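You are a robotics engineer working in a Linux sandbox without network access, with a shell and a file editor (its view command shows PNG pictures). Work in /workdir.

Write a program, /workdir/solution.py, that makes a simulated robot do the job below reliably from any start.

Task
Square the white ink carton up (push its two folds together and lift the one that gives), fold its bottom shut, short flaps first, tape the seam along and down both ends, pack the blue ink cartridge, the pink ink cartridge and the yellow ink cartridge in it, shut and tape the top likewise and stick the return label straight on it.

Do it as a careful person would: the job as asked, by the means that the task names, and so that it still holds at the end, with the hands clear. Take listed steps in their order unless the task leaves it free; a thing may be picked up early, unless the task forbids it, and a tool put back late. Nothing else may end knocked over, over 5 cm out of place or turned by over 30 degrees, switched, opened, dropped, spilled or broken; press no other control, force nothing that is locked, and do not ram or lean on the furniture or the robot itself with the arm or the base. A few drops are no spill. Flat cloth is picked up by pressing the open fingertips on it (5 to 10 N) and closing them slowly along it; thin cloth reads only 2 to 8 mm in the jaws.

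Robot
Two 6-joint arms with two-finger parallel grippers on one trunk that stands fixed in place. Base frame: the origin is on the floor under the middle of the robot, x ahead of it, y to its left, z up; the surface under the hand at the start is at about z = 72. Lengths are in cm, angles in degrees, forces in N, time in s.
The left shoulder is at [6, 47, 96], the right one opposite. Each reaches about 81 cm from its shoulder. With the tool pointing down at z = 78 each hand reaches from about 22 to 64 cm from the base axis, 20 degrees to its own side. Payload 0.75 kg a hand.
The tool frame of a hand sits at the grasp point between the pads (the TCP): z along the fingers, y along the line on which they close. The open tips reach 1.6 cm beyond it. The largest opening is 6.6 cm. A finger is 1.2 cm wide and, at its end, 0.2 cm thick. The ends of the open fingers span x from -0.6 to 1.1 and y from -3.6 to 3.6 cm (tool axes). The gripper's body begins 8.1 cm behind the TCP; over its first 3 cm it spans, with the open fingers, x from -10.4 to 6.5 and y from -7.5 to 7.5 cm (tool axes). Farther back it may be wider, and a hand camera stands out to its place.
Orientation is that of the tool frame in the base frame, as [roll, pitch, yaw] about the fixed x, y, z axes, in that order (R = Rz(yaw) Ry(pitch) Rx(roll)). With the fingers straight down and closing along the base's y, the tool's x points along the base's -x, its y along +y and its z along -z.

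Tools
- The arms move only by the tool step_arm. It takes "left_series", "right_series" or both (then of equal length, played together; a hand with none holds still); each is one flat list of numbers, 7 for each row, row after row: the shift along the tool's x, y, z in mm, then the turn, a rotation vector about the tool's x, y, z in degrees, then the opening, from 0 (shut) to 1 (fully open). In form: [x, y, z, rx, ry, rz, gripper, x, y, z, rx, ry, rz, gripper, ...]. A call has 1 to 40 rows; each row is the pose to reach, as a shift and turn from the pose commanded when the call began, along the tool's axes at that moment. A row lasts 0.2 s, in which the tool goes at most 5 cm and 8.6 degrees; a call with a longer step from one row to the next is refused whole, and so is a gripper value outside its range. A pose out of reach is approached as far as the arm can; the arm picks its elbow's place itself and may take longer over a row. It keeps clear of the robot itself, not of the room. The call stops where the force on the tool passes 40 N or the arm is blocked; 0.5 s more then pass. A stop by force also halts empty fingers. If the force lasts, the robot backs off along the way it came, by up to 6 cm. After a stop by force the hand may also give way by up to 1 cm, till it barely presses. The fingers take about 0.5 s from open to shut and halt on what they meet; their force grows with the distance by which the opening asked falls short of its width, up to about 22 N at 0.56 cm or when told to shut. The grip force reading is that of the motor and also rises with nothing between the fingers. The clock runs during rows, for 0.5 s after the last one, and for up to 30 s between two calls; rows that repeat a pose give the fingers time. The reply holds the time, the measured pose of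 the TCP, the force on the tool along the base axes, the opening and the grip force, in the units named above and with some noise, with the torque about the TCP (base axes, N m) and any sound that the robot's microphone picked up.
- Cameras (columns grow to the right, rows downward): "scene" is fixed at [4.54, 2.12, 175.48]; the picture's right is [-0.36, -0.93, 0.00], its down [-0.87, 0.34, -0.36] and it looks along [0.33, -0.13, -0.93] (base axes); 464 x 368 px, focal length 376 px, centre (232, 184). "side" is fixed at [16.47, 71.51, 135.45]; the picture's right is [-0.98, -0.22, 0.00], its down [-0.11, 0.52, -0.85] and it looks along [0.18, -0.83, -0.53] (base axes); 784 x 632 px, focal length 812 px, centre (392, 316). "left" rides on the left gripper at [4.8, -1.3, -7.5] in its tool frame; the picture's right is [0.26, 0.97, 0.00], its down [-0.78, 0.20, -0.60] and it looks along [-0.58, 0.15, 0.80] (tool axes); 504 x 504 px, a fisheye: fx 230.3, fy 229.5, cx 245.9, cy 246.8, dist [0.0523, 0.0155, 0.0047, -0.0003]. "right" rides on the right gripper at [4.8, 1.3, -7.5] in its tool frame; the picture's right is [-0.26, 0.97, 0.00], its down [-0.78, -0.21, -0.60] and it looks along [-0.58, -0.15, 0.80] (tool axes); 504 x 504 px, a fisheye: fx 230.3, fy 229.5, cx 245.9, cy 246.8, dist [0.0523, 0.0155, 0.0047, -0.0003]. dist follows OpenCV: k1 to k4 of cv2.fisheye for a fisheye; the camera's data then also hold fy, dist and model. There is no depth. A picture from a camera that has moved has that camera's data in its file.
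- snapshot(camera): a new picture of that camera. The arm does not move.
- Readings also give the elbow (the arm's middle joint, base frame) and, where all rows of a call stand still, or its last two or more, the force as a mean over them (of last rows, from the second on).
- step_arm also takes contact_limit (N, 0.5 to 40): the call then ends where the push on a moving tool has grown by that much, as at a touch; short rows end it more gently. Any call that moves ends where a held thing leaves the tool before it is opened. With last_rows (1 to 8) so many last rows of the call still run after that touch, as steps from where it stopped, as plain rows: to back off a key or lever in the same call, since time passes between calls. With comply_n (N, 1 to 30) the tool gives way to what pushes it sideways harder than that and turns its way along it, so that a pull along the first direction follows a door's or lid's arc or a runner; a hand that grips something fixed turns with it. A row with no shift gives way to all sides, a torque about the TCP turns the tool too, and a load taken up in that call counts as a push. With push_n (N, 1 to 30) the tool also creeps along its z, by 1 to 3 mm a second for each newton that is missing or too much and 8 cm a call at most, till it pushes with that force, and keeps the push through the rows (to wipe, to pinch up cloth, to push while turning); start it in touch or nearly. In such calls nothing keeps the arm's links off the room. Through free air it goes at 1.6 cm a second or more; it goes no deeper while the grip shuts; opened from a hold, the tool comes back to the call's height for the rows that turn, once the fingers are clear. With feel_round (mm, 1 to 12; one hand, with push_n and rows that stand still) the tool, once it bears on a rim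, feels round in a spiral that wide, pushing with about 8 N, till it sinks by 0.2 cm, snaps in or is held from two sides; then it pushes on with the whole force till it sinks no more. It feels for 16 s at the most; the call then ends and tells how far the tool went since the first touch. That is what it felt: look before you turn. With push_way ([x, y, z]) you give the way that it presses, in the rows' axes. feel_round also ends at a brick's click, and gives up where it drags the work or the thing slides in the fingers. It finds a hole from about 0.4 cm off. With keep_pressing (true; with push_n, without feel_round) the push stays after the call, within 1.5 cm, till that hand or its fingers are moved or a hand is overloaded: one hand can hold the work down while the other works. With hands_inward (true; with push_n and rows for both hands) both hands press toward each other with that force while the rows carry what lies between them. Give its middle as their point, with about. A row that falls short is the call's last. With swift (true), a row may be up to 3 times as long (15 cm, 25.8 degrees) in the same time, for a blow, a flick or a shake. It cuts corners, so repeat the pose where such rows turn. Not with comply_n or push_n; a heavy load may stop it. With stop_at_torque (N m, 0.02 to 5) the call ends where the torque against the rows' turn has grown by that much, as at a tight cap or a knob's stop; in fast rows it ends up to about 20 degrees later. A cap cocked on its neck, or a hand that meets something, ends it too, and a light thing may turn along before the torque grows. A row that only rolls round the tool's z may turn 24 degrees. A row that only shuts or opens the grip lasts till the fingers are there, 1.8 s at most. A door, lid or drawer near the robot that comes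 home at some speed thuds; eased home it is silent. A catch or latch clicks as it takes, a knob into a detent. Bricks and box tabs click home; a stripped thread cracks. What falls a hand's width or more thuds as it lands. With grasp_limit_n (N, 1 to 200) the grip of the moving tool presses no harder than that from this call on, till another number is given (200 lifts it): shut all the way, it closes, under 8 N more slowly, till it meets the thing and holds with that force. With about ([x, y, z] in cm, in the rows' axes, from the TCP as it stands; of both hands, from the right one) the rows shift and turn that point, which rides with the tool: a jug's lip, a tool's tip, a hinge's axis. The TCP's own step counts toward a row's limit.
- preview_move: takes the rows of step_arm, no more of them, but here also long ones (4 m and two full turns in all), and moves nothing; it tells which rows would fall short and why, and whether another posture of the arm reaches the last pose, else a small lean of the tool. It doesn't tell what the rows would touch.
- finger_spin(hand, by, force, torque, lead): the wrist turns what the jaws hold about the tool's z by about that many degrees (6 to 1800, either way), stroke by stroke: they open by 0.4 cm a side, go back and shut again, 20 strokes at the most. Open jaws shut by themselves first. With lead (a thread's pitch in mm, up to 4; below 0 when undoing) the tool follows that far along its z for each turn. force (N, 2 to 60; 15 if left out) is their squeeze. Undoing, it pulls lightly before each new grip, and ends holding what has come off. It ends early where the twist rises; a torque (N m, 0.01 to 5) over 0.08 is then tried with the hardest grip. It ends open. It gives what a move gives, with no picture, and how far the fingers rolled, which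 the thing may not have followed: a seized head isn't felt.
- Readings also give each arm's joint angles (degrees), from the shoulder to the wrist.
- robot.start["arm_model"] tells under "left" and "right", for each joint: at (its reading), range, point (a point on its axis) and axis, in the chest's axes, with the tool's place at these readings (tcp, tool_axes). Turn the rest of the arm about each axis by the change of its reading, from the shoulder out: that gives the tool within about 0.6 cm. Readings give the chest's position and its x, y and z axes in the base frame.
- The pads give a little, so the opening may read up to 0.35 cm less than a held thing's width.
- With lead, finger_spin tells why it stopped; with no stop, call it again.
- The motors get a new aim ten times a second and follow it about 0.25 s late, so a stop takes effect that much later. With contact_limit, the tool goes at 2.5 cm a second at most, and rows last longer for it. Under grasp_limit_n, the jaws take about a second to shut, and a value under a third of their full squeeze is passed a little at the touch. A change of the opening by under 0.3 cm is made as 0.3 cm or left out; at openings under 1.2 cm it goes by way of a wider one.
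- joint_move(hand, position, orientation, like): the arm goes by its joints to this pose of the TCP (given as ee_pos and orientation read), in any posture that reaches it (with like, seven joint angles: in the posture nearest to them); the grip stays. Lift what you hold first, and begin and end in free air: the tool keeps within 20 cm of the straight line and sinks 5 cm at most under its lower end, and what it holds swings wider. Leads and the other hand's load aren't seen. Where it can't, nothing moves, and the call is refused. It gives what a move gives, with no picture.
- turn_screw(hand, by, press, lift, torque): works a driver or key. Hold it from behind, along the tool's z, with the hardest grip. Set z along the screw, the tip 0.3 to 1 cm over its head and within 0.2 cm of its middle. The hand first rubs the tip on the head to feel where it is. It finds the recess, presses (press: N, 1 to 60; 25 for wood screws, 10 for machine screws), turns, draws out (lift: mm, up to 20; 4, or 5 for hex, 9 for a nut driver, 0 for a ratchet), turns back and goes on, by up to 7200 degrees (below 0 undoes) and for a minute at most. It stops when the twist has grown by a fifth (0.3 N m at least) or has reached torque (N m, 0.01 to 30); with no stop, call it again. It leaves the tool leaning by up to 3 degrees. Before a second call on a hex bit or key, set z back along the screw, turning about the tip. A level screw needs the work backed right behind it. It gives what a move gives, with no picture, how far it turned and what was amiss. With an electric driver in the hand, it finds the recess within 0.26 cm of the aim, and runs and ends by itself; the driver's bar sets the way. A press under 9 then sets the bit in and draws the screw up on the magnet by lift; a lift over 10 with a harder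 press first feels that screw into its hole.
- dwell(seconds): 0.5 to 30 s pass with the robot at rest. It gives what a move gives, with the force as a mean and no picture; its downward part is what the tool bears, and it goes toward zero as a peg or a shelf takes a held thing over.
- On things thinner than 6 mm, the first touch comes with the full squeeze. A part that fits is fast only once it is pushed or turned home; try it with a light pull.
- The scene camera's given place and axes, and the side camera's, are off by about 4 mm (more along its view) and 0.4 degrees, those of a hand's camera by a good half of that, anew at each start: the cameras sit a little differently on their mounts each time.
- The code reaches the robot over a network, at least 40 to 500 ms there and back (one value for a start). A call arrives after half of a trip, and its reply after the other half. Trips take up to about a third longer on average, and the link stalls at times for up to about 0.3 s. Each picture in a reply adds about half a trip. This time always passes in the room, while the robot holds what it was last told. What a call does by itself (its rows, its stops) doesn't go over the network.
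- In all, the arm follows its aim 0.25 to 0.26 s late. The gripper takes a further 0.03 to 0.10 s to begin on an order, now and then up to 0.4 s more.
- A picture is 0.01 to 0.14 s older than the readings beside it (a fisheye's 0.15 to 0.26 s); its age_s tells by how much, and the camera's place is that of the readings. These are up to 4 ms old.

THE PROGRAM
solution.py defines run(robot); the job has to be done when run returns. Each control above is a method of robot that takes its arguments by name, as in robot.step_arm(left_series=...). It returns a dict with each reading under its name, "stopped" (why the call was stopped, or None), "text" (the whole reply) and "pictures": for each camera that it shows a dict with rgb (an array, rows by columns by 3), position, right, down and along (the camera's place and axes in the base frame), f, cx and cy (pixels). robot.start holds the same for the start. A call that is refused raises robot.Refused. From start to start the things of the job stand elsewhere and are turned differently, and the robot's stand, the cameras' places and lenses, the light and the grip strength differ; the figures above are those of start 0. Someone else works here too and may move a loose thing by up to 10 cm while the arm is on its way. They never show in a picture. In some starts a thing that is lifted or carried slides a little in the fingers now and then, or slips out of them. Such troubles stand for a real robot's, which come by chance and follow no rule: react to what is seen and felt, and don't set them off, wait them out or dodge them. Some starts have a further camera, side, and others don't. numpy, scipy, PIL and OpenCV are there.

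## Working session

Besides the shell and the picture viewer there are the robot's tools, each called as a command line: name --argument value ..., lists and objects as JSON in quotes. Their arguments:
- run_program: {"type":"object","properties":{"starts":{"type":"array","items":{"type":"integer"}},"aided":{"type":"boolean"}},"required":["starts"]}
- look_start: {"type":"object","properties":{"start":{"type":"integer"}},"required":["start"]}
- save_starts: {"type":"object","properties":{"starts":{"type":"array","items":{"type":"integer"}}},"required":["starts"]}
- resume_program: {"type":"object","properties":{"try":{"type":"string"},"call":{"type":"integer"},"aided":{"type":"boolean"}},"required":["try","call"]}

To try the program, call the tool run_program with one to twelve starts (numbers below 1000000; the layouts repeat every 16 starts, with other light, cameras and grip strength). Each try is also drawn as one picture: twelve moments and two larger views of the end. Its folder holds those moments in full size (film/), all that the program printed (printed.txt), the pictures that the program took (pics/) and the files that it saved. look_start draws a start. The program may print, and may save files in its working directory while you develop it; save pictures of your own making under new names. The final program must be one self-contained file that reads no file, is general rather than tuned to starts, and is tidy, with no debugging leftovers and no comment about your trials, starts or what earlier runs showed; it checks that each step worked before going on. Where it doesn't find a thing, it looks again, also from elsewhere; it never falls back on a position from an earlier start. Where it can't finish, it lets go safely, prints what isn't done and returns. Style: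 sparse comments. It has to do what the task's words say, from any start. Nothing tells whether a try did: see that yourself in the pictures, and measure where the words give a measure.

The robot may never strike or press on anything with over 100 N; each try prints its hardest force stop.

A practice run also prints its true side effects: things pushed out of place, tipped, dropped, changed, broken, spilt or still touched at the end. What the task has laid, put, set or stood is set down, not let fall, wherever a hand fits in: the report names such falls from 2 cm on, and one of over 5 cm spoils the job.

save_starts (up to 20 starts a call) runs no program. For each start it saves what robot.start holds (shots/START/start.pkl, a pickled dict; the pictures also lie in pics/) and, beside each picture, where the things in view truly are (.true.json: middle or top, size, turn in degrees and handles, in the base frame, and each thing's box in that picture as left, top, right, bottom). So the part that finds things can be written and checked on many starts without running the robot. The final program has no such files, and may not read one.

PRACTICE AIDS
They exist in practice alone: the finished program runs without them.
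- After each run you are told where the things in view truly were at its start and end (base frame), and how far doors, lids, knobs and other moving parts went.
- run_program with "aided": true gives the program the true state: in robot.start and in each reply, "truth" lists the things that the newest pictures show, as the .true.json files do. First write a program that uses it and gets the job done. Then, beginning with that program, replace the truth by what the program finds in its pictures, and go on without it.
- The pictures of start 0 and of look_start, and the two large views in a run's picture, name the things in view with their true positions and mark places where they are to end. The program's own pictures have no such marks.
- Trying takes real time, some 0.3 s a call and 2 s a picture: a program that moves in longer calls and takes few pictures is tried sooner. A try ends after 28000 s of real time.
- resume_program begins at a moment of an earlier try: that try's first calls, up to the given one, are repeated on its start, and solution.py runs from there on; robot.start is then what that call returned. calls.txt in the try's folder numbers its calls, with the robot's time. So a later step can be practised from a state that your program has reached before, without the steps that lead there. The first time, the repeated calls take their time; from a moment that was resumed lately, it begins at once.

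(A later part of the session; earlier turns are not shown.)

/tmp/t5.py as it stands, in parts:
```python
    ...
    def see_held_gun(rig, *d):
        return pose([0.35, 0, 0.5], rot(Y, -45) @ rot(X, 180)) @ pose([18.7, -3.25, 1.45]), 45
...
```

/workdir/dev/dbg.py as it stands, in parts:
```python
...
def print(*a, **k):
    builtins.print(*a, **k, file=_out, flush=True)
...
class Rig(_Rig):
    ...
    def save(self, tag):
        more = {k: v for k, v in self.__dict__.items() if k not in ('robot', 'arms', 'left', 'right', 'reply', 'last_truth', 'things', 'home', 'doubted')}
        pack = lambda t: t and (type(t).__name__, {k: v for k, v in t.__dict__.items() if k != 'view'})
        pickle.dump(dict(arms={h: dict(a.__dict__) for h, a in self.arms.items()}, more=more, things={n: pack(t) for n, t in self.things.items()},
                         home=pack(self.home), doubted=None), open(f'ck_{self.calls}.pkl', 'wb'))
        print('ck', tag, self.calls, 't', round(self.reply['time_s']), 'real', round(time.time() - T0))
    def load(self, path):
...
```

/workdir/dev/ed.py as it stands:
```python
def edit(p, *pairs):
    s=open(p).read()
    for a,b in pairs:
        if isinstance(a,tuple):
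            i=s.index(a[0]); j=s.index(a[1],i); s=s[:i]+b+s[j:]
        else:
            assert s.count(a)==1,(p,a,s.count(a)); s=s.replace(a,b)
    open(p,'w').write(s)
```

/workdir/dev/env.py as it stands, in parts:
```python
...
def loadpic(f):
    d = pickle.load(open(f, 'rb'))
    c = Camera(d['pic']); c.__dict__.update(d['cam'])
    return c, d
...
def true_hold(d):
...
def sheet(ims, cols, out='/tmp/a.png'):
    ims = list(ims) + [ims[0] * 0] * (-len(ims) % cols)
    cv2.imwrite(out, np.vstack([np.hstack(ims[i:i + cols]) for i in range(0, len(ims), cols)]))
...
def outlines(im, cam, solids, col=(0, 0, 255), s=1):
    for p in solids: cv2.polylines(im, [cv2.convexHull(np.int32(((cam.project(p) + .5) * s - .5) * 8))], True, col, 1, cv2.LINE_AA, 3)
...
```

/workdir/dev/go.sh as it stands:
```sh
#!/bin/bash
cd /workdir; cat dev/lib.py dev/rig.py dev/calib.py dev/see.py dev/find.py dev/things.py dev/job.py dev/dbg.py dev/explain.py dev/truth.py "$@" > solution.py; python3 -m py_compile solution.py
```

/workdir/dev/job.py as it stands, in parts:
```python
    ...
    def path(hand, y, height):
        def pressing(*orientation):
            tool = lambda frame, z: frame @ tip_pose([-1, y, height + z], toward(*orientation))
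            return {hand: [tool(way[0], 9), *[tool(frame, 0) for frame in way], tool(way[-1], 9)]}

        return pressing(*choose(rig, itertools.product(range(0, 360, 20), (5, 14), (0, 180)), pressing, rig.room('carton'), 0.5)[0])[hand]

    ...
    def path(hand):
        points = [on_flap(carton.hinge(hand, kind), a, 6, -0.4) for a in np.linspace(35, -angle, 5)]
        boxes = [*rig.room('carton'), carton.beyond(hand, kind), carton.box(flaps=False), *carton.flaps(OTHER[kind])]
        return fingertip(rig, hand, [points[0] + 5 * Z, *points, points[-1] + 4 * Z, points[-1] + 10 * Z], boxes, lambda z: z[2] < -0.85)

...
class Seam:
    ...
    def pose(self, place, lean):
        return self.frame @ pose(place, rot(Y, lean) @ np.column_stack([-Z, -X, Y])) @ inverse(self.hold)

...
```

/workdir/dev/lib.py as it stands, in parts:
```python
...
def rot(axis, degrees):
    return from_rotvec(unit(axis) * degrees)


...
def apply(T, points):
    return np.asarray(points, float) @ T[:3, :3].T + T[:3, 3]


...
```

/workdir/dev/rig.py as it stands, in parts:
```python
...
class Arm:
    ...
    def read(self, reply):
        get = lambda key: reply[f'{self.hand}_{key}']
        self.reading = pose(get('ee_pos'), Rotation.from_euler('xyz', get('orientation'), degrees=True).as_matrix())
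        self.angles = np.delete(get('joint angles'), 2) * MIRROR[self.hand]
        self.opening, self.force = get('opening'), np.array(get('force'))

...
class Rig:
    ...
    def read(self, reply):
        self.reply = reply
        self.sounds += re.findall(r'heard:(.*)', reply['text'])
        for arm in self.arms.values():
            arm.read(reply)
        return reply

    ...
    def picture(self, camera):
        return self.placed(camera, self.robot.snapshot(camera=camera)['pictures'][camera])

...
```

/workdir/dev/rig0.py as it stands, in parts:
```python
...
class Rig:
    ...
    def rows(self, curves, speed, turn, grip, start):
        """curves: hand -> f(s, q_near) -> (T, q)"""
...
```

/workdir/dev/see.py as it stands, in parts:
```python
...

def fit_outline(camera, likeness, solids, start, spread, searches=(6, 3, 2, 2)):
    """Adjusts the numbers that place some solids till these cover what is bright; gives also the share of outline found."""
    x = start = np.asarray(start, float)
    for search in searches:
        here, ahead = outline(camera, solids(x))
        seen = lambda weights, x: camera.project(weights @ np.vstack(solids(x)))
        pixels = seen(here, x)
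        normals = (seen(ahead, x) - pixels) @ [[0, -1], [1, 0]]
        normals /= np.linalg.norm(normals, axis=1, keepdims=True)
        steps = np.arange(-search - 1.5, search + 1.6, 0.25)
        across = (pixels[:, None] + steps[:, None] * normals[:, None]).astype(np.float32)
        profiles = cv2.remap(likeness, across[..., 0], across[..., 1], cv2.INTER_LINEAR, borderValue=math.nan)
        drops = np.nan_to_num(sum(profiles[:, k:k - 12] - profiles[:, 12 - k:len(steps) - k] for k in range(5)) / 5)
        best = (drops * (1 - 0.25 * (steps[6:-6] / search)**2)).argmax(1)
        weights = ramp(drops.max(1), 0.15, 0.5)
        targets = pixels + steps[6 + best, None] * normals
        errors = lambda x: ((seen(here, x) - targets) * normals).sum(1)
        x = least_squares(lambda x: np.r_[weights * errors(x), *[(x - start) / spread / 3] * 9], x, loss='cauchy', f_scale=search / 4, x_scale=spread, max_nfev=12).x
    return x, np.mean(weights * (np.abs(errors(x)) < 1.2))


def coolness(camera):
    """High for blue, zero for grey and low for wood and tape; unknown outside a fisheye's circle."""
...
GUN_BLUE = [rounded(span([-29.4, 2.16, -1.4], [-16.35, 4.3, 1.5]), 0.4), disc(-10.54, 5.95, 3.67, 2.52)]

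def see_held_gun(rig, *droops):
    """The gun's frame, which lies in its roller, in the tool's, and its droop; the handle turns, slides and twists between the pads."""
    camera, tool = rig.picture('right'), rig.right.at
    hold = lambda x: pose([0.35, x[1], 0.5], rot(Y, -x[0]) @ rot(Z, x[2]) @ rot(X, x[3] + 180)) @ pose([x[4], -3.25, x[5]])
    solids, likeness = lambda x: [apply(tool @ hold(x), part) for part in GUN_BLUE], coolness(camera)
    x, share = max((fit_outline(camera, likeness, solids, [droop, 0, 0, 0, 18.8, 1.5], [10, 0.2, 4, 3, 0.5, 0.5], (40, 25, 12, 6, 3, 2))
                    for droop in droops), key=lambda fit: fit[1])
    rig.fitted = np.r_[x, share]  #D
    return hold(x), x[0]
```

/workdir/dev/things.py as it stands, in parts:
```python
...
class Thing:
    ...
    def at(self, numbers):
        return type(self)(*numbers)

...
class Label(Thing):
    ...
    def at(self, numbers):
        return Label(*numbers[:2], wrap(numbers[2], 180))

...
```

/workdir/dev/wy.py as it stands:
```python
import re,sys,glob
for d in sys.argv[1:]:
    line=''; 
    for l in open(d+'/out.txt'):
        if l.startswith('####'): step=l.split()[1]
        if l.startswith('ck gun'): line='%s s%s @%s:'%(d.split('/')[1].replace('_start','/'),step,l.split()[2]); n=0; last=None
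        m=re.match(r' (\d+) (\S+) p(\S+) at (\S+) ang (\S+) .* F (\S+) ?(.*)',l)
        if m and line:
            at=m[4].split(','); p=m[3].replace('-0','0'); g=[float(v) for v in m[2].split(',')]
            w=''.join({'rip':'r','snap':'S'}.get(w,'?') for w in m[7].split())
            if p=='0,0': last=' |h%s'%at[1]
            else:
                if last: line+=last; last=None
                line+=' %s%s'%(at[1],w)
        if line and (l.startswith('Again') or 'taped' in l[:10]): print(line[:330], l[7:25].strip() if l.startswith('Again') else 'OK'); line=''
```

```bash
cd /workdir; python3 dev/wy.py runs/086_start{24,27,31,19,23,25,0} | cut -c1-330; grep -A42 'ck gun' runs/086_start19/out.txt | sed -n 17,42p | cut -c1-150
```

```text
086/24 s3 @195: |h0.1 1.1 1.3 0.9 |h0.2 0.8 0.7 0.5 |h0.2 0.8S 0.9 0.8 |h0.2 0.8 0.6 0.6 the tape does not
086/24 s3 @272: |h-0.3 0.8 0.8 0.7rr |h-0.1 -0.3r 0.2r 0.2rr 0.1r 0.1rr 0.4r 0.3r 0.3r |h-0.1 0.5r 0.4 0.3r 0.1 -0.1 -0.0S OK
086/24 s7 @517: |h0.0 0.5 1.0rSr 0.8r |h-0.1 -0.7 |h0.0 -0.7 |h1.3 0.9r 0.4r 0.4 0.4 0.4 |h-0.8 -1.9 -2.0 |h1.1 0.2r 0.1r -1.1r -1.4r -2.6r |h-0.1 0.3r 0.1 0.0rSr 0.6r 0.4 -0.1 -0.3 OK
086/27 s3 @208: |h0.0 0.6 -0.0r -0.2 |h-0.1 -0.3 |h0.1 -0.5 |h-0.3 -0.3 |h0.1 -0.4 the tape does not
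086/27 s3 @275: |h-0.2 0.7 0.2r 0.1r |h-0.1 -0.3r -0.3r 0.2r -0.2rr -0.4r 0.3r -0.0r -0.1r |h0.1 0.4 |h-0.2 -0.1r 0.2r 0.4r 0.5 0.4 -0.2 -0.1 OK
086/27 s7 @532: |h-0.1 0.2 -0.3rSr -0.3r |h-0.2 -0.5 |h0.3 -0.4 |h-0.0 -0.8 |h0.1 -0.8 the tape does not
086/27 s7 @595: |h-0.1 0.5 0.4rSr 0.4r |h-0.2 -0.5r 0.2r 0.1r -0.1rr 0.0r -0.1r -0.1r -0.1r |h0.1 0.3r -0.1 -0.3rSr 0.1r 0.1 -0.4 -0.3 OK
086/31 s3 @207: |h-0.0 0.7 0.2r -0.0r |h0.0 -0.6r 0.1r 0.2r -0.0r 0.3r 0.1r 0.1r 0.0r |h-0.0 0.2 |h0.0 0.2r 0.4 0.8 |h0.2 0.1r 0.1r 0.6 0.5 -0.0 -0.1 OK
086/31 s7 @476: |h-0.1 0.8r 0.3Sr 0.1r |h-0.7 -0.3r 1.0r -0.4r 0.8r 0.0 0.0r -2.0r 1.6r |h-0.0 0.5 |h0.1 0.1 |h0.1 0.3rr -0.1 0.1rSr 0.9r 0.8 0.2 0.5 OK
086/19 s3 @204: |h0.1 0.8 0.1r -0.1r |h0.1 0.1r -0.3r 0.0r -0.1r -0.5r 0.2r -0.1r -0.2r |h0.0 0.3r 0.3 0.2 |h0.0 -0.3 0.6 |h0.2 -0.3 -7.3 |h-0.0 0.0 -0.2r -0.1 0.0 -0.1 0.6 OK
086/19 s7 @485: |h0.1 0.5 0.5r 0.3r |h-0.0 -0.3r -0.1r -0.0r -0.3r -0.2r -0.2r -0.3r -0.2r |h-0.1 0.2r 0.1 -0.4rSr -0.0r -0.1 -0.5 -0.4 OK
086/23 s3 @205: |h0.1 0.3 0.8r 0.7 |h0.1 -0.4r 0.1r 0.0r 0.0r -0.1r 0.3r 0.1 0.1 |h0.2 -0.1rr 0.4 |h-0.1 0.3 |h-0.1 0.2r 0.1 0.2 |h-0.1 -0.0 -0.2 |h-0.2 -0.8 -0.1 the tape does not
086/23 s3 @317: |h0.1 0.2 0.5r 0.2r |h0.1 -0.4r -0.1r 0.1rr -0.1r 0.0r -0.2rr -0.6r -0.5r |h-0.1 0.5 |h-0.1 0.1r 0.1r 0.2r 0.5 0.2 0.0 0.2 OK
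086/23 s7 @595: |h0.2 0.6 0.6rSr 0.1r |h0.1 -0.8r -0.1r 0.2r -0.0rr -0.3r 0.5r -0.2r -0.3r |h0.1 0.2r -0.1 -0.1rSr 0.1r 0.3 -0.3 -0.5 OK
086/25 s3 @210: |h-0.2 0.2 0.7 1.1 |h0.2 0.2 -0.1r 0.3r |h0.0 -0.1r 0.3r 0.3r 0.2r 0.3r 0.0r 0.4 0.1 |h0.2 -0.3r 0.3r |h-0.1 0.5 |h-0.1 -0.0Sr 0.2 0.8 |h0.0 -0.0r -0.5r 0.4 0.2 -0.1 -0.1 OK
086/25 s3 @338: |h-0.0 0.9 0.8 -0.1r |h-0.2 -0.1 |h-0.1 -0.5 |h0.3 -0.2 |h0.2 0.0 the tape does not
086/0 s3 @231: |h-0.2 0.2 0.5r 1.1 |h-0.1 -0.3r -0.0rr 0.0rr -0.6r 0.0r -0.2rr -0.2rr -0.3r |h-0.2 0.1 |h-0.4 -0.6r 0.0r 0.1 0.6 0.8 0.3 -0.1 OK
086/0 s7 @486: |h-0.1 0.3r 0.4Sr 0.4r |h-0.0 -0.1 |h-0.0 -0.6 |h0.0 -0.5 |h-0.1 -0.4 the tape does not
086/0 s7 @555: |h-0.1 0.5 0.2r 0.4r |h0.3 -0.3r -0.4r -0.1r -0.2r -0.3rr -0.4r -0.4r -0.5r |h-0.1 0.6 |h0.0 0.0 |h0.0 -0.0r -0.0 -0.2rSr 0.1r 0.4 -0.2 -0.4 OK
 240 10.0,1.2,28.0 p-0,-4 at 9.8,-0.2,1.1 ang 29,-1,0 lag -0.0,0.0,0.0 fit 41,-7,-9 19.4,1.8 0.15 o2.17 F -4,6,3 rip
 242 13.2,1.2,61.0 p0,0 at 16.2,-0.5,-2.0 ang 50,0,4 lag -0.9,-0.1,0.9 fit 41,3,-5 19.5,1.7 0.15 o2.14 F 1,-1,-4
 244 13.2,-1.0,61.0 p0,0 at 13.3,0.0,-1.1 ang 60,2,-0 lag -0.9,-0.0,1.0 fit 41,4,-5 19.5,1.7 0.16 o2.14 F -1,1,-5
 246 12.5,-1.6,61.0 p-3,-0 at 12.9,0.3,-3.3 ang 58,1,4 lag -0.0,0.1,0.0 fit 39,6,-0 19.5,1.8 0.14 o2.20 F 12,-8,-5 rip
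 248 12.5,-4.2,61.0 p-3,-0 at 13.0,0.3,-3.9 ang 60,1,3 lag -0.0,0.0,-0.0 fit 38,6,2 19.4,2.0 0.14 o2.17 F 11,-7,-4
 250 12.5,-6.2,61.0 p-3,-0 at 13.4,0.2,-5.6 ang 60,-1,1 lag -0.1,0.0,0.0 fit 38,7,2 19.1,2.3 0.13 o2.17 F 8,-3,-2
 252 13.2,-1.6,61.0 p0,0 at 13.7,0.4,-2.7 ang 60,1,1 lag -0.4,-0.1,1.1 fit 37,7,4 19.0,2.4 0.13 o2.14 F 1,-1,-6
 254 13.2,-1.6,61.0 p0,0 at 13.8,0.1,-2.0 ang 59,-0,1 lag -0.8,-0.1,1.3 fit 37,7,5 18.9,2.5 0.12 o2.14 F 6,-3,-4
 256 13.2,-1.6,61.0 p0,0 at 13.9,0.0,-2.1 ang 58,-1,0 lag -1.3,-0.1,1.4 fit 37,8,5 18.9,2.6 0.12 o2.14 F 4,-0,-6
 258 12.5,-4.2,61.0 p-4,-0 at 13.9,-0.3,-3.0 ang 59,-2,1 lag 0.0,-0.0,0.0 fit 37,8,5 18.8,2.6 0.12 o2.14 F 4,4,-0
 260 12.5,-6.2,61.0 p-4,-0 at 13.9,0.6,-6.3 ang 60,2,0 lag 0.0,0.0,0.0 fit 35,10,5 19.1,2.4 0.12 o2.17 F 6,3,0
 262 13.2,-1.6,61.0 p0,0 at 13.8,0.3,-4.1 ang 59,1,1 lag -0.5,-0.4,2.4 fit 35,10,6 19.1,2.4 0.12 o2.20 F 9,-4,-5
 264 13.2,-1.6,61.0 p0,0 at 13.7,-0.1,-3.3 ang 58,0,2 lag -0.8,-0.4,2.5 fit 35,10,7 19.1,2.4 0.11 o2.29 F 11,-5,-5
 266 13.2,-1.6,61.0 p0,0 at 13.8,0.2,-3.5 ang 58,1,-1 lag -1.1,-0.4,2.5 fit 35,12,6 19.1,2.4 0.11 o2.33 F 5,1,-7
 268 12.5,-4.2,61.0 p-5,-0 at 13.9,-0.3,-3.5 ang 58,-2,1 lag 0.0,0.0,0.1 fit 36,14,7 19.0,2.6 0.10 o2.42 F 9,-2,-3
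 270 12.5,-6.2,61.0 p-5,-0 at 13.6,-7.3,-3.6 ang 68,-24,-5 lag 0.0,-0.0,0.0 fit 57,5,4 18.4,2.4 0.03 o2.42 F 5,2,-0
 272 13.2,-1.6,61.0 p0,0 at 14.2,6.6,-2.0 ang 60,22,3 lag 0.2,-0.1,1.2 fit 36,7,5 19.1,2.4 0.15 o2.11 F -8,8,-6
 274 13.2,-1.6,61.0 p0,0 at 13.7,-0.0,-2.5 ang 61,-1,0 lag -0.0,-0.5,1.9 fit 38,7,5 18.8,2.6 0.13 o2.11 F 6,-3,-5
 276 13.2,-1.6,61.0 p0,0 at 13.7,-0.0,-2.3 ang 60,1,0 lag -0.5,-0.4,1.8 fit 38,7,6 18.8,2.6 0.13 o2.11 F 6,1,-5
 278 12.5,-4.2,61.0 p-6,-0 at 13.5,0.0,-3.6 ang 60,0,0 lag 0.0,0.0,-0.0 fit 36,7,6 19.0,2.4 0.13 o2.11 F 12,-3,-1
 280 12.5,-6.2,61.0 p-6,-0 at 13.5,-0.2,-5.6 ang 60,-0,1 lag -0.1,0.0,0.0 fit 36,7,6 19.0,2.4 0.13 o2.11 F 10,-1,-1 rip
280leg l 40.1,-3.5,89.8 lag -0.2,-0.4,0.3 F 3,-2,12 | r 20.4,9.8,96.3 lag 0.0,-0.0,-0.0 F -7,7,-1 |  C=[34.5, -15.5, 84.6]/-41/90 bb=90 bt=11 fb=90 lb
 284 13.5,-5.6,50.0 p-3,-0 at 13.4,-0.1,-6.8 ang 53,1,-1 lag -0.0,0.0,0.1 fit 37,6,6 19.0,2.4 0.13 o2.11 F 9,-5,-5
 286 13.4,-6.8,42.0 p-3,-0 at 13.3,0.0,-6.9 ang 43,1,-1 lag 0.0,0.0,0.0 fit 37,6,6 19.1,2.3 0.12 o2.14 F 10,-8,-4
 288 13.3,-6.9,34.0 p-3,-0 at 13.9,-0.1,-6.7 ang 34,-0,-1 lag 0.1,0.0,0.1 fit 37,6,5 19.1,2.3 0.13 o2.14 F 10,-7,-3
 290 13.9,-6.7,26.0 p-3,-0 at 14.3,0.6,-6.4 ang 27,4,2 lag -0.0,0.0,0.0 fit 33,6,6 19.5,1.8 0.13 o2.14 F 10,-7,-1
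```

```bash
cd /workdir; for s in 24 27 31 19 23 25 0; do echo -n "$s: "; grep -oE ' [01]\.[0-9]+ o[0-9]' runs/086_start$s/out.txt | awk '{a[NR]=$1} END {n=asort(a); print a[1], a[int(n/10)], a[int(n/2)], a[n]}' 2>/dev/null || grep -oE ' [01]\.[0-9]+ o[0-9]' runs/086_start$s/out.txt | sort -n | awk '{a[NR]=$1} END {print a[1], a[int(NR/10)], a[int(NR/2)], a[NR]}'; done
cat > /tmp/v7.py <<'E'
exec(open('/workdir/dev/env.py').read())
class R: pass
def fit(f,droop=40):
    c,d=loadpic(f); rig=R(); rig.picture=lambda n:c; rig.right=R(); rig.right.at=d['at']['right']
    H,_=see_held_gun(rig,droop); print(f,rig.fitted)
    im=c.rgb[...,::-1].copy(); outlines(im,c,[apply(rig.right.at@H,p) for p in GUN_BLUE])
    return [im,np.uint8(np.dstack([np.nan_to_num(coolness(c))]*3).clip(-.6,.6)*200+128)]
sheet(fit('runs/086_start19/p246_right.pkl')+fit('runs/086_start19/p270_right.pkl',36)+fit(sorted(glob.glob('runs/086_start27/p31?_right.pkl'))[0])+fit(sorted(glob.glob('runs/086_start31/p50?_right.pkl'))[0]),4)
E
python3 /tmp/v7.py
```

```text
24: 0.10 0.11 0.15 0.19
27: 0.12 0.15 0.22 0.25
31: 0.07 0.10 0.13 0.18
19: 0.03 0.12 0.16 0.25
23: 0.07 0.09 0.13 0.18
25: 0.14 0.15 0.18 0.25
0: 0.12 0.15 0.18 0.23
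runs/086_start19/p246_right.pkl [38.95 -0.22  6.15 -0.37 19.48  1.83  0.14]
runs/086_start19/p270_right.pkl [57.82  0.37  4.62  4.54 18.37  2.41  0.03]
runs/086_start27/p311_right.pkl [42.74  0.1  -3.5  -8.33 19.38  1.92  0.15]
runs/086_start31/p501_right.pkl [42.17 -0.11 -7.6  -7.77 20.27  1.27  0.13]
```

View /tmp/a.png

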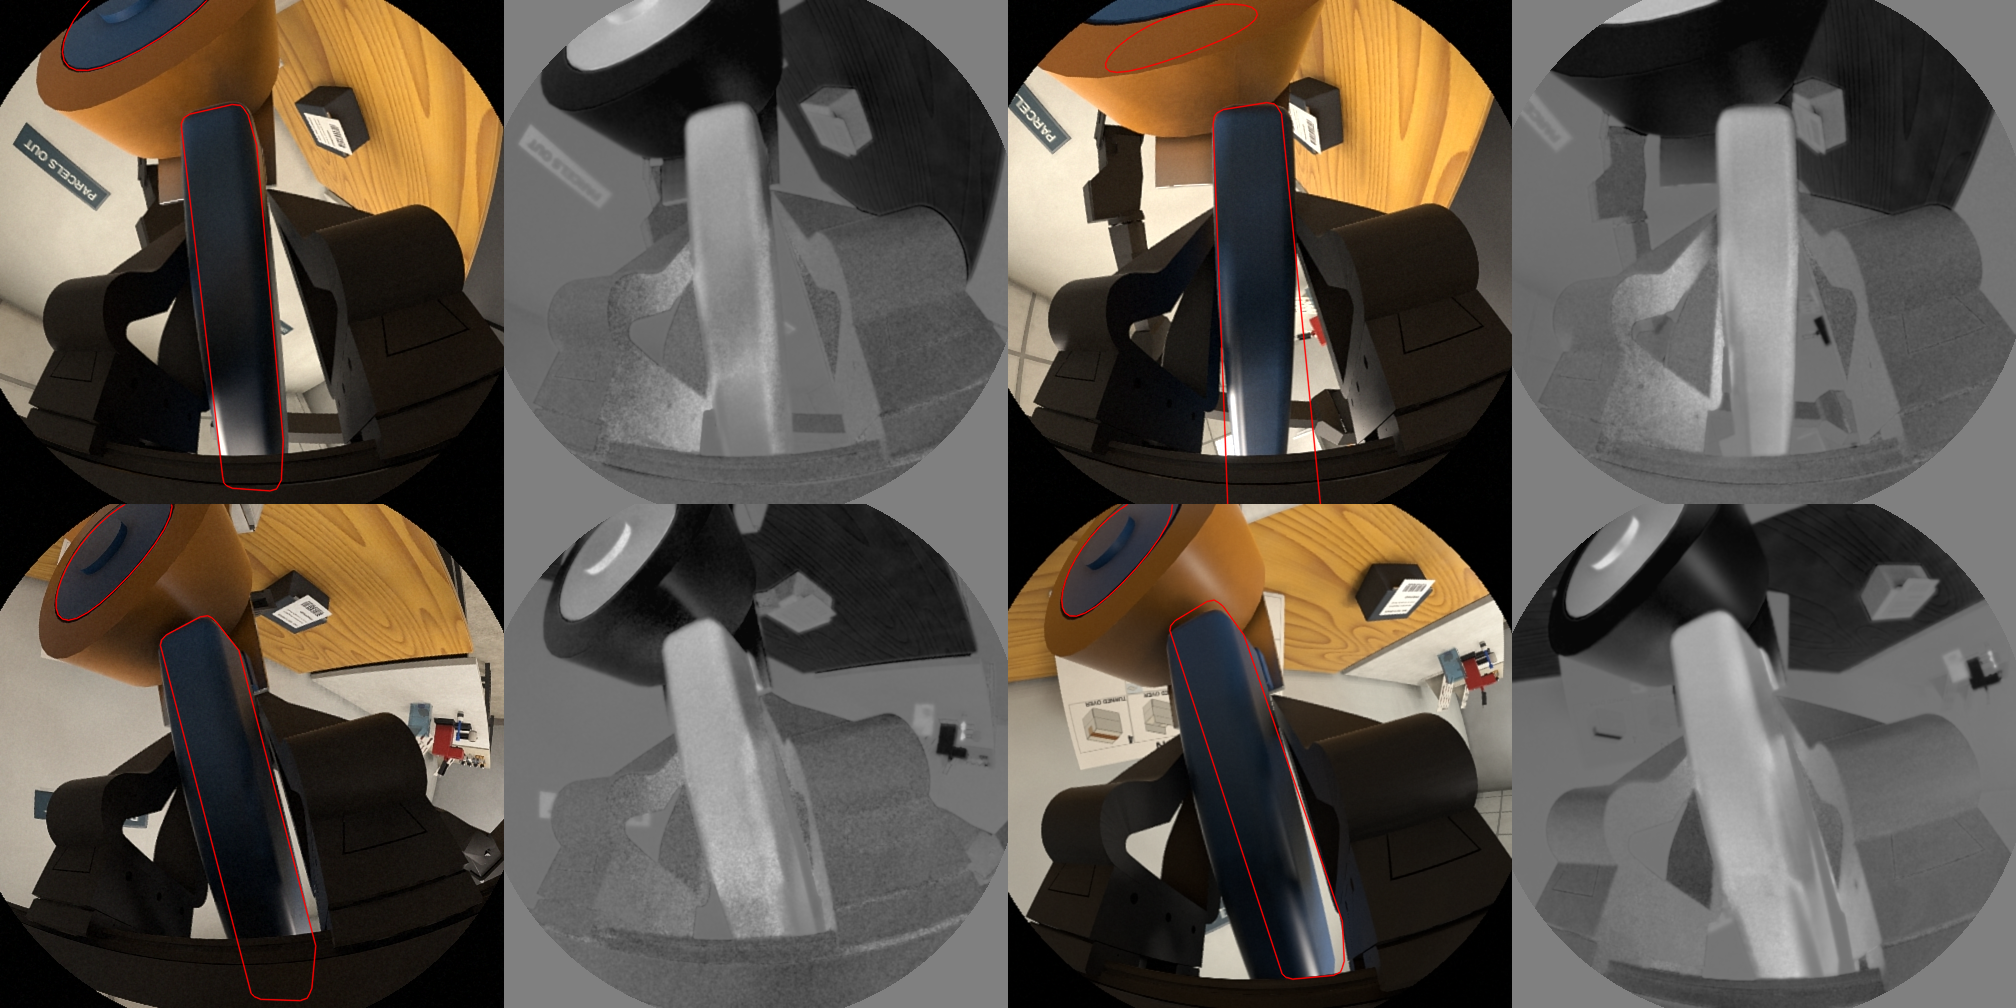

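```bash
cd /workdir; cat > dev/gf.py <<'E'
exec(open('/workdir/dev/env.py').read())
hold = lambda x: pose([0.35, x[1], 0.5], rot(Y, -x[0]) @ rot(Z, x[2]) @ rot(X, x[3] + 180)) @ pose([x[4], -3.25, x[5]])
SP=[10, 0.2, 4, 3, 0.5, 0.5]
def seqs(r):
    L=[int(m[1])  for l in open(r+'/out.txt') if (m:=re.match(r' (\d+) \S+ p\S+ at ',l))]
    return [f for n in L if os.path.exists(f:=r+'/p%03d_right.pkl'%n)]
def fit(c,tool,start,searches,first=None):
    return fit_outline(c, coolness(c), lambda x: [apply(tool @ hold(x), part) for part in GUN_BLUE], start, SP, searches)
for r in sys.argv[1:]:
    last=np.array([44,0,0,0,18.8,1.5]); rows=[]
    t0=time.time()
    for f in seqs(r):
        c,d=loadpic(f); tool=d['at']['right']; T=true_hold(d)
        if T is None: continue
        a=fit(c,tool,[last[0],0,0,0,18.8,1.5],(40,25,12,6,3,2))
        b=fit(c,tool,[last[0],0,last[2],last[3],18.8,1.5],(16,9,5,3,2))
        best=max(a,b,key=lambda f:f[1]); last=best[0]
        rows.append([int(f[-13:-10]),*(hold(a[0])-T)[:3,3],a[1],*(hold(b[0])-T)[:3,3],b[1],*a[0],*b[0]])
    R=np.array(rows); np.save('/tmp/gf_'+r.split('/')[-1],R)
    ea,eb=R[:,1:4],R[:,5:8]; ec=np.where((R[:,4]>=R[:,8])[:,None],ea,eb)
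    s=''
    for e in (ea,eb,ec):
        n=np.linalg.norm(e-np.median(e,0),axis=1); s+=' | med %s p50 %.2f p90 %.2f max %.1f'%(np.median(e,0).round(1),*np.percentile(n,[50,90,100]))
    print(r[-7:],len(R),'%.1fs'%((time.time()-t0)/len(R)),s,flush=True)
E
ls -d runs/086_start{19,31,24,23,27,0} | xargs -P2 -n3 python3 dev/gf.py
```

```text
_start0 77 0.2s  | med [ 0.2 -0.2  0. ] p50 0.46 p90 1.36 max 15.2 | med [ 0.1 -0.2  0. ] p50 0.39 p90 1.22 max 15.2 | med [ 0.1 -0.2  0. ] p50 0.39 p90 1.25 max 15.2
start24 89 0.2s  | med [ 1.1 -0.5 -1.4] p50 0.43 p90 1.52 max 4.5 | med [ 1.  -0.4 -1.4] p50 0.74 p90 2.42 max 6.2 | med [ 1.1 -0.5 -1.4] p50 0.44 p90 1.42 max 4.5
start19 62 0.2s  | med [ 0.2 -0.3 -0. ] p50 1.29 p90 2.20 max 16.2 | med [ 0.2 -0.3 -0.1] p50 1.26 p90 2.98 max 16.1 | med [ 0.2 -0.3 -0. ] p50 1.18 p90 2.22 max 16.1
start27 88 0.2s  | med [ 0.2 -0.3  0.1] p50 0.25 p90 1.03 max 1.7 | med [ 0.2 -0.3  0.1] p50 0.25 p90 1.09 max 2.7 | med [ 0.2 -0.3  0.1] p50 0.25 p90 1.04 max 1.7
start23 93 0.2s  | med [ 0.2 -0.2 -0.1] p50 0.66 p90 1.97 max 15.2 | med [ 0.2 -0.2 -0.1] p50 0.83 p90 2.27 max 15.1 | med [ 0.2 -0.2 -0.1] p50 0.65 p90 1.96 max 15.2
start31 64 0.2s  | med [ 0.4 -0.4 -0.1] p50 0.64 p90 1.52 max 3.3 | med [ 0.4 -0.3 -0.2] p50 0.54 p90 1.37 max 4.7 | med [ 0.4 -0.4 -0.2] p50 0.46 p90 1.19 max 3.2
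```

```bash
cd /workdir; python3 - <<'E'
import numpy as np
np.set_printoptions(precision=2, suppress=True, linewidth=200)
R=np.load('/tmp/gf_086_start19.npy')
print(R[(R[:,0]>255)&(R[:,0]<278)][:,[0,4,8,9,11,12,13,14,15,17,18,19,20]])
R=np.load('/tmp/gf_086_start31.npy')
print(R[(R[:,0]>484)&(R[:,0]<530)][:,[0,1,2,3,4,5,6,7,8,9,11,12,13,14,15,17,18,19,20]])
E
grep -A24 'ck gun 476' runs/086_start31/out.txt | tail -19 | cut -c1-150
```

```text
[[256.     0.12   0.03  37.35   7.68   4.75  18.86   2.61  39.68   7.46   5.6   18.85   2.54]
 [258.     0.12   0.02  37.21   7.98   5.46  18.83   2.63  41.22   7.56   4.04  18.91   2.37]
 [260.     0.12   0.04  34.87   9.54   5.14  19.05   2.41  37.88   8.92   6.5   18.98   2.4 ]
 [262.     0.12   0.03  34.87   9.75   6.02  19.09   2.38  43.45   7.61   5.38  18.82   2.38]
 [264.     0.11   0.03  35.26  10.48   7.44  19.06   2.41  42.52   9.07   6.17  18.88   2.33]
 [266.     0.11   0.11  34.54  11.89   6.39  19.14   2.36  36.48  11.13   7.01  19.11   2.44]
 [268.     0.1    0.04  35.85  13.88   7.11  18.96   2.65  41.08  12.01   6.51  18.92   2.41]
 [270.     0.03   0.1   57.47   4.79   4.29  18.37   2.41  33.19  14.05   7.28  19.18   2.35]
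 [272.     0.16   0.16  35.7    6.71   4.93  19.15   2.34  35.72   6.66   5.01  19.15   2.34]
 [274.     0.13   0.13  37.75   6.78   5.43  18.82   2.58  37.7    6.69   5.55  18.83   2.57]
 [276.     0.13   0.13  37.66   6.61   5.83  18.84   2.59  37.84   6.72   5.71  18.81   2.61]]
[[485.     1.58  -0.46  -1.1    0.13   0.59  -0.31  -0.77   0.15  38.59  -3.87  -8.89  19.73   1.22  43.36  -3.75  -9.33  19.03   1.94]
 [487.     1.47  -0.51  -1.01   0.13   0.53  -0.41  -0.67   0.16  38.68  -4.36  -9.15  19.72   1.23  43.27  -4.42  -9.49  19.07   1.91]
 [489.     1.49  -0.44  -0.98   0.12   0.49  -0.27  -0.62   0.16  38.63  -4.84  -9.48  19.71   1.21  43.42  -4.67  -9.76  19.03   1.92]
 [493.     1.46  -0.63  -0.78   0.13   0.55  -0.54  -0.48   0.17  38.87  -4.21  -9.22  19.79   1.22  43.21  -4.29  -9.45  19.15   1.89]
 [495.     1.21  -1.93   0.57   0.13   0.7   -0.69  -0.35   0.15  42.33  -7.88  -7.92  20.26   1.21  43.35  -4.45  -9.09  19.28   1.84]
 [497.     1.47  -0.97  -0.38   0.12   0.7   -0.47  -0.53   0.15  40.26  -5.4   -8.74  20.02   1.23  43.34  -4.27  -9.03  19.27   1.89]
 [499.     1.14  -1.79   0.53   0.13   0.6   -0.53  -0.38   0.15  42.12  -7.68  -7.99  20.23   1.26  43.25  -4.26  -9.1   19.24   1.9 ]
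 [501.     1.18  -1.96   0.52   0.13   0.66  -0.7   -0.41   0.15  42.16  -7.57  -7.77  20.27   1.27  43.11  -4.11  -8.87  19.29   1.89]
 [503.     1.54  -0.76  -0.71   0.12   0.7   -0.76  -0.41   0.15  39.09  -3.58  -9.16  19.89   1.28  43.01  -4.    -8.77  19.3    1.87]
 [505.     1.06  -1.84   0.76   0.13   0.63  -0.61  -0.17   0.14  41.9   -7.64  -7.17  20.28   1.32  42.5   -4.16  -8.4   19.38   1.86]
 [510.     0.7   -0.68  -0.27   0.14   0.7   -0.68  -0.27   0.14  42.45  -3.97  -8.32  19.37   1.85  42.46  -3.97  -8.33  19.37   1.86]
 [512.     0.61  -0.89  -0.17   0.13  -0.42  -2.06   2.21   0.09  42.51  -4.04  -8.31  19.36   1.89  50.58  -7.15  -9.93  19.99   2.21]
 [514.     0.48  -0.66  -0.04   0.12  -0.41  -1.69   2.26   0.09  42.98  -4.02  -8.42  19.31   1.99  50.53  -6.62 -10.54  20.01   2.27]
 [516.    -1.92  -2.41   1.1    0.07  -0.69  -2.03   2.32   0.08  53.76 -10.43  -7.9   17.93   3.02  51.41  -7.89  -9.88  19.79   2.38]
 [518.     0.51  -0.42  -0.24   0.14  -1.59  -1.16   0.55   0.08  42.53  -3.67  -8.32  19.32   1.88  52.46  -6.66 -10.2   17.93   2.98]
 [520.     0.69  -0.45  -0.11   0.14   0.69  -0.45  -0.11   0.14  42.08  -2.62  -8.18  19.42   1.87  42.09  -2.63  -8.21  19.41   1.88]
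 [522.     0.78  -0.35  -0.27   0.14   0.78  -0.35  -0.27   0.14  41.99  -2.47  -8.08  19.42   1.87  42.02  -2.47  -8.09  19.41   1.88]
 [524.     0.51  -0.18  -0.16   0.14   0.51  -0.18  -0.16   0.14  40.3    0.57  -6.49  19.44   1.92  40.34   0.55  -6.52  19.43   1.93]
 [526.     0.61  -0.4   -0.13   0.13   0.61  -0.4   -0.14   0.13  40.25   0.58  -6.47  19.45   1.88  40.24   0.59  -6.49  19.45   1.88]
 [528.     0.52  -0.45  -0.04   0.13   0.52  -0.43  -0.06   0.13  40.2    0.63  -6.53  19.43   1.89  40.2    0.68  -6.57  19.42   1.9 ]]
489leg l 36.0,-7.6,83.1 lag -0.1,0.3,-0.4 F 0,-1,15 | r 59.1,-24.5,96.5 lag -0.0,0.1,0.0 F 6,-4,-9 |  C=[44.0, -4.7, 77.2]/-41/90 bb=90 bt=90 fb=90 ft
 493 -12.9,2.2,-15.0 p0,0 at -12.2,-0.6,3.9 ang -17,-1,1 lag -0.5,0.5,-1.7 fit 39,-4,-9 19.8,1.2 0.13 o2.05 F -0,-1,-6
 495 -10.2,2.1,5.0 p0,0 at -11.6,-1.2,2.3 ang 8,-4,2 lag -0.6,0.6,-1.7 fit 42,-8,-8 20.3,1.2 0.13 o2.05 F -1,-3,-5
 497 -10.2,2.1,5.0 p0,0 at -9.2,0.7,3.4 ang 1,1,-0 lag -0.7,0.6,-2.0 fit 40,-6,-9 20.0,1.2 0.12 o2.05 F 0,0,-5
 499 -10.2,2.1,5.0 p0,0 at -10.9,-0.7,2.7 ang 6,-2,2 lag -0.7,0.8,-1.8 fit 42,-7,-8 20.2,1.3 0.13 o2.05 F -2,-6,-2
 501 -9.2,1.2,5.0 p-0,-4 at -10.1,-0.3,0.1 ang 6,-2,1 lag 0.1,0.1,-0.0 fit 42,-8,-8 20.3,1.3 0.13 o2.05 F 2,3,0 rip
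 503 -6.8,1.2,5.3 p-0,-4 at -5.4,1.0,0.6 ang 1,2,-2 lag 0.0,0.1,-0.0 fit 39,-4,-9 19.9,1.3 0.12 o2.05 F -0,2,2 rip
 505 -4.0,1.2,9.1 p-0,-4 at -5.2,-0.4,0.2 ang 14,-2,1 lag -0.0,-0.0,0.0 fit 42,-8,-7 20.3,1.3 0.13 o2.05 F -2,-4,4 rip
ck beside 508 t 1211 real 2451
 510 -1.2,1.2,12.8 p-0,-4 at 0.5,0.8,1.0 ang 9,-1,-1 lag -0.0,0.0,-0.0 fit 42,-4,-8 19.4,1.9 0.14 o2.05 F -1,5,-1 rip
 512 1.6,1.2,16.6 p-0,-4 at 1.0,0.0,1.0 ang 18,-1,-1 lag 0.0,0.0,-0.0 fit 43,-4,-8 19.4,1.9 0.13 o2.05 F -2,4,2
 514 4.4,1.2,20.4 p-0,-4 at 4.3,0.0,1.1 ang 21,-0,-0 lag -0.0,0.0,-0.0 fit 43,-4,-8 19.3,2.0 0.12 o2.05 F -3,4,4 rip
 516 7.2,1.2,24.2 p-0,-4 at 5.5,-2.0,2.8 ang 32,-9,2 lag 0.0,0.0,0.0 fit 54,-10,-8 17.9,3.0 0.07 o2.05 F -3,4,3 rip
 518 10.0,1.2,28.0 p-0,-4 at 12.7,1.6,0.1 ang 19,11,0 lag 0.0,0.1,-0.0 fit 43,-4,-8 19.3,1.9 0.14 o2.05 F -3,7,-6 rip
 520 13.2,1.2,61.0 p0,0 at 13.0,-0.2,1.0 ang 61,0,-1 lag 0.4,0.4,-0.1 fit 42,-3,-8 19.4,1.9 0.14 o2.05 F -3,2,-4
 522 13.2,-1.0,61.0 p0,0 at 13.2,-0.0,-1.0 ang 62,-0,-1 lag 0.4,0.4,-0.1 fit 42,-2,-8 19.4,1.9 0.14 o2.05 F 3,-2,-4
 524 12.5,-1.6,61.0 p-3,-0 at 12.5,0.5,-3.0 ang 58,1,1 lag -0.0,0.0,-0.0 fit 40,1,-6 19.4,1.9 0.14 o2.02 F 10,-6,-6
 526 13.2,-1.0,61.0 p0,0 at 14.0,-0.2,-0.8 ang 59,-1,1 lag -0.8,0.2,-0.2 fit 40,1,-6 19.5,1.9 0.13 o2.02 F 1,-2,-4
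 528 13.2,-1.0,61.0 p0,0 at 13.1,0.1,-0.9 ang 59,-1,1 lag -0.7,0.1,-0.3 fit 40,1,-7 19.4,1.9 0.13 o2.02 F 3,-2,-5
```

```bash
cd /workdir; cp dev/see.py dev/see_086.py; python3 - <<'E'
exec(open('/workdir/dev/ed.py').read())
edit('dev/see.py',("def fit_outline(camera, likeness, solids, start, spread, searches=(6, 3, 2, 2)):","def fit_outline(camera, likeness, solids, x, usual, spread, searches):"),
("    x = start = np.asarray(start, float)\n",""),("*[(x - start) / spread / 3] * 9]","*[(x - usual) / spread / 3] * 9]"),
(("def see_held_gun(","    rig.fitted"),'''HANGING_GUN = np.array([42, 0, 0, 0, 18.8, 1.5])


def see_held_gun(rig, last):
    """The gun's frame, which lies in its roller, in the tool's, and the numbers that give it; the handle turns, slides and twists between the pads."""
    camera, tool = rig.picture('right'), rig.right.at
    hold = lambda x: pose([0.35, x[1], 0.5], rot(Y, -x[0]) @ rot(Z, x[2]) @ rot(X, x[3] + 180)) @ pose([x[4], -3.25, x[5]])
    solids, likeness, searches = lambda x: [apply(tool @ hold(x), part) for part in GUN_BLUE], coolness(camera), (40, 25, 12, 6, 3, 2)
    fit = lambda x, first: fit_outline(camera, likeness, solids, x, np.r_[x[0], HANGING_GUN[1:]], [10, 0.2, 4, 3, 0.5, 0.5], searches[first:])
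    best = lambda *fits: max(fits, key=lambda fit: fit[1])
    x, share = best(fit(last, 3), *[fit(np.r_[last[0] + more, HANGING_GUN[1:]], 0) for more in ((4, -8, -22) if last is HANGING_GUN else (0,))])
    x, share = best((x, share * 1.05), *[fit(np.r_[x[0] + more, x[1:4], HANGING_GUN[4:]], 2) for more in (-5, 5)])
'''),("return hold(x), x[0]","return hold(x), x"))
E
cat > dev/gf.py <<'E'
exec(open('/workdir/dev/env.py').read())
class R: pass
def seqs(r):
    for l in open(r+'/out.txt'):
        if l.startswith('ck gun'): yield None,None
        if (m:=re.match(r' (\d+) \S+ p\S+ at .* fit (\S+) (\S+) (\S+)',l)) and os.path.exists(f:=r+'/p%03d_right.pkl'%int(m[1])): yield f,m
for r in sys.argv[1:]:
    rows=[]; t0=time.time()
    for f,m in seqs(r):
        if not f: last=HANGING_GUN; continue
        c,d=loadpic(f); rig=R(); rig.picture=lambda n:c; rig.right=R(); rig.right.at=d['at']['right']
        first=last is HANGING_GUN
        H,last=see_held_gun(rig,last)
        rows.append([int(m[1]),first,*H[:3,3],float(m[4]),*rig.fitted])
    A=np.array(rows); np.save('/tmp/gf_'+r.split('/')[-1],A)
    j=np.linalg.norm(np.diff(A[:,2:5],axis=0),axis=1)[A[1:,1]==0]
    print(r[-7:],len(A),'%.1fs'%((time.time()-t0)/len(A)),'jumps',np.percentile(j,[50,90,97,100]),'share old',np.percentile(A[:,5],[0,10,50]),'new',np.percentile(A[:,-1],[0,10,50]),A[1:,0][A[1:,1]==0][j>1.8],flush=True)
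E
ls -d runs/086_start{19,31,24,23,27,0} | xargs -P2 -n3 python3 dev/gf.py
```

```text
_start0 77 0.3s jumps [0.26 1.34 1.61 2.63] share old [0.12 0.15 0.18] new [0.13 0.16 0.2 ] [247.]
start24 89 0.3s jumps [0.23 1.39 2.28 4.28] share old [0.1  0.12 0.15] new [0.11 0.12 0.16] [232. 244. 310. 554. 593.]
start19 62 0.3s jumps [0.23 0.91 1.93 3.23] share old [0.03 0.12 0.17] new [0.1  0.13 0.17] [242. 272.]
start27 88 0.3s jumps [0.16 0.71 1.2  1.85] share old [0.12 0.16 0.22] new [0.13 0.16 0.23] [321.]
start23 93 0.3s jumps [0.24 1.09 1.88 2.73] share old [0.07 0.09 0.14] new [0.08 0.09 0.15] [220. 332. 637.]
start31 64 0.3s jumps [0.14 0.63 1.25 1.61] share old [0.07 0.1  0.13] new [0.08 0.11 0.14] []
```

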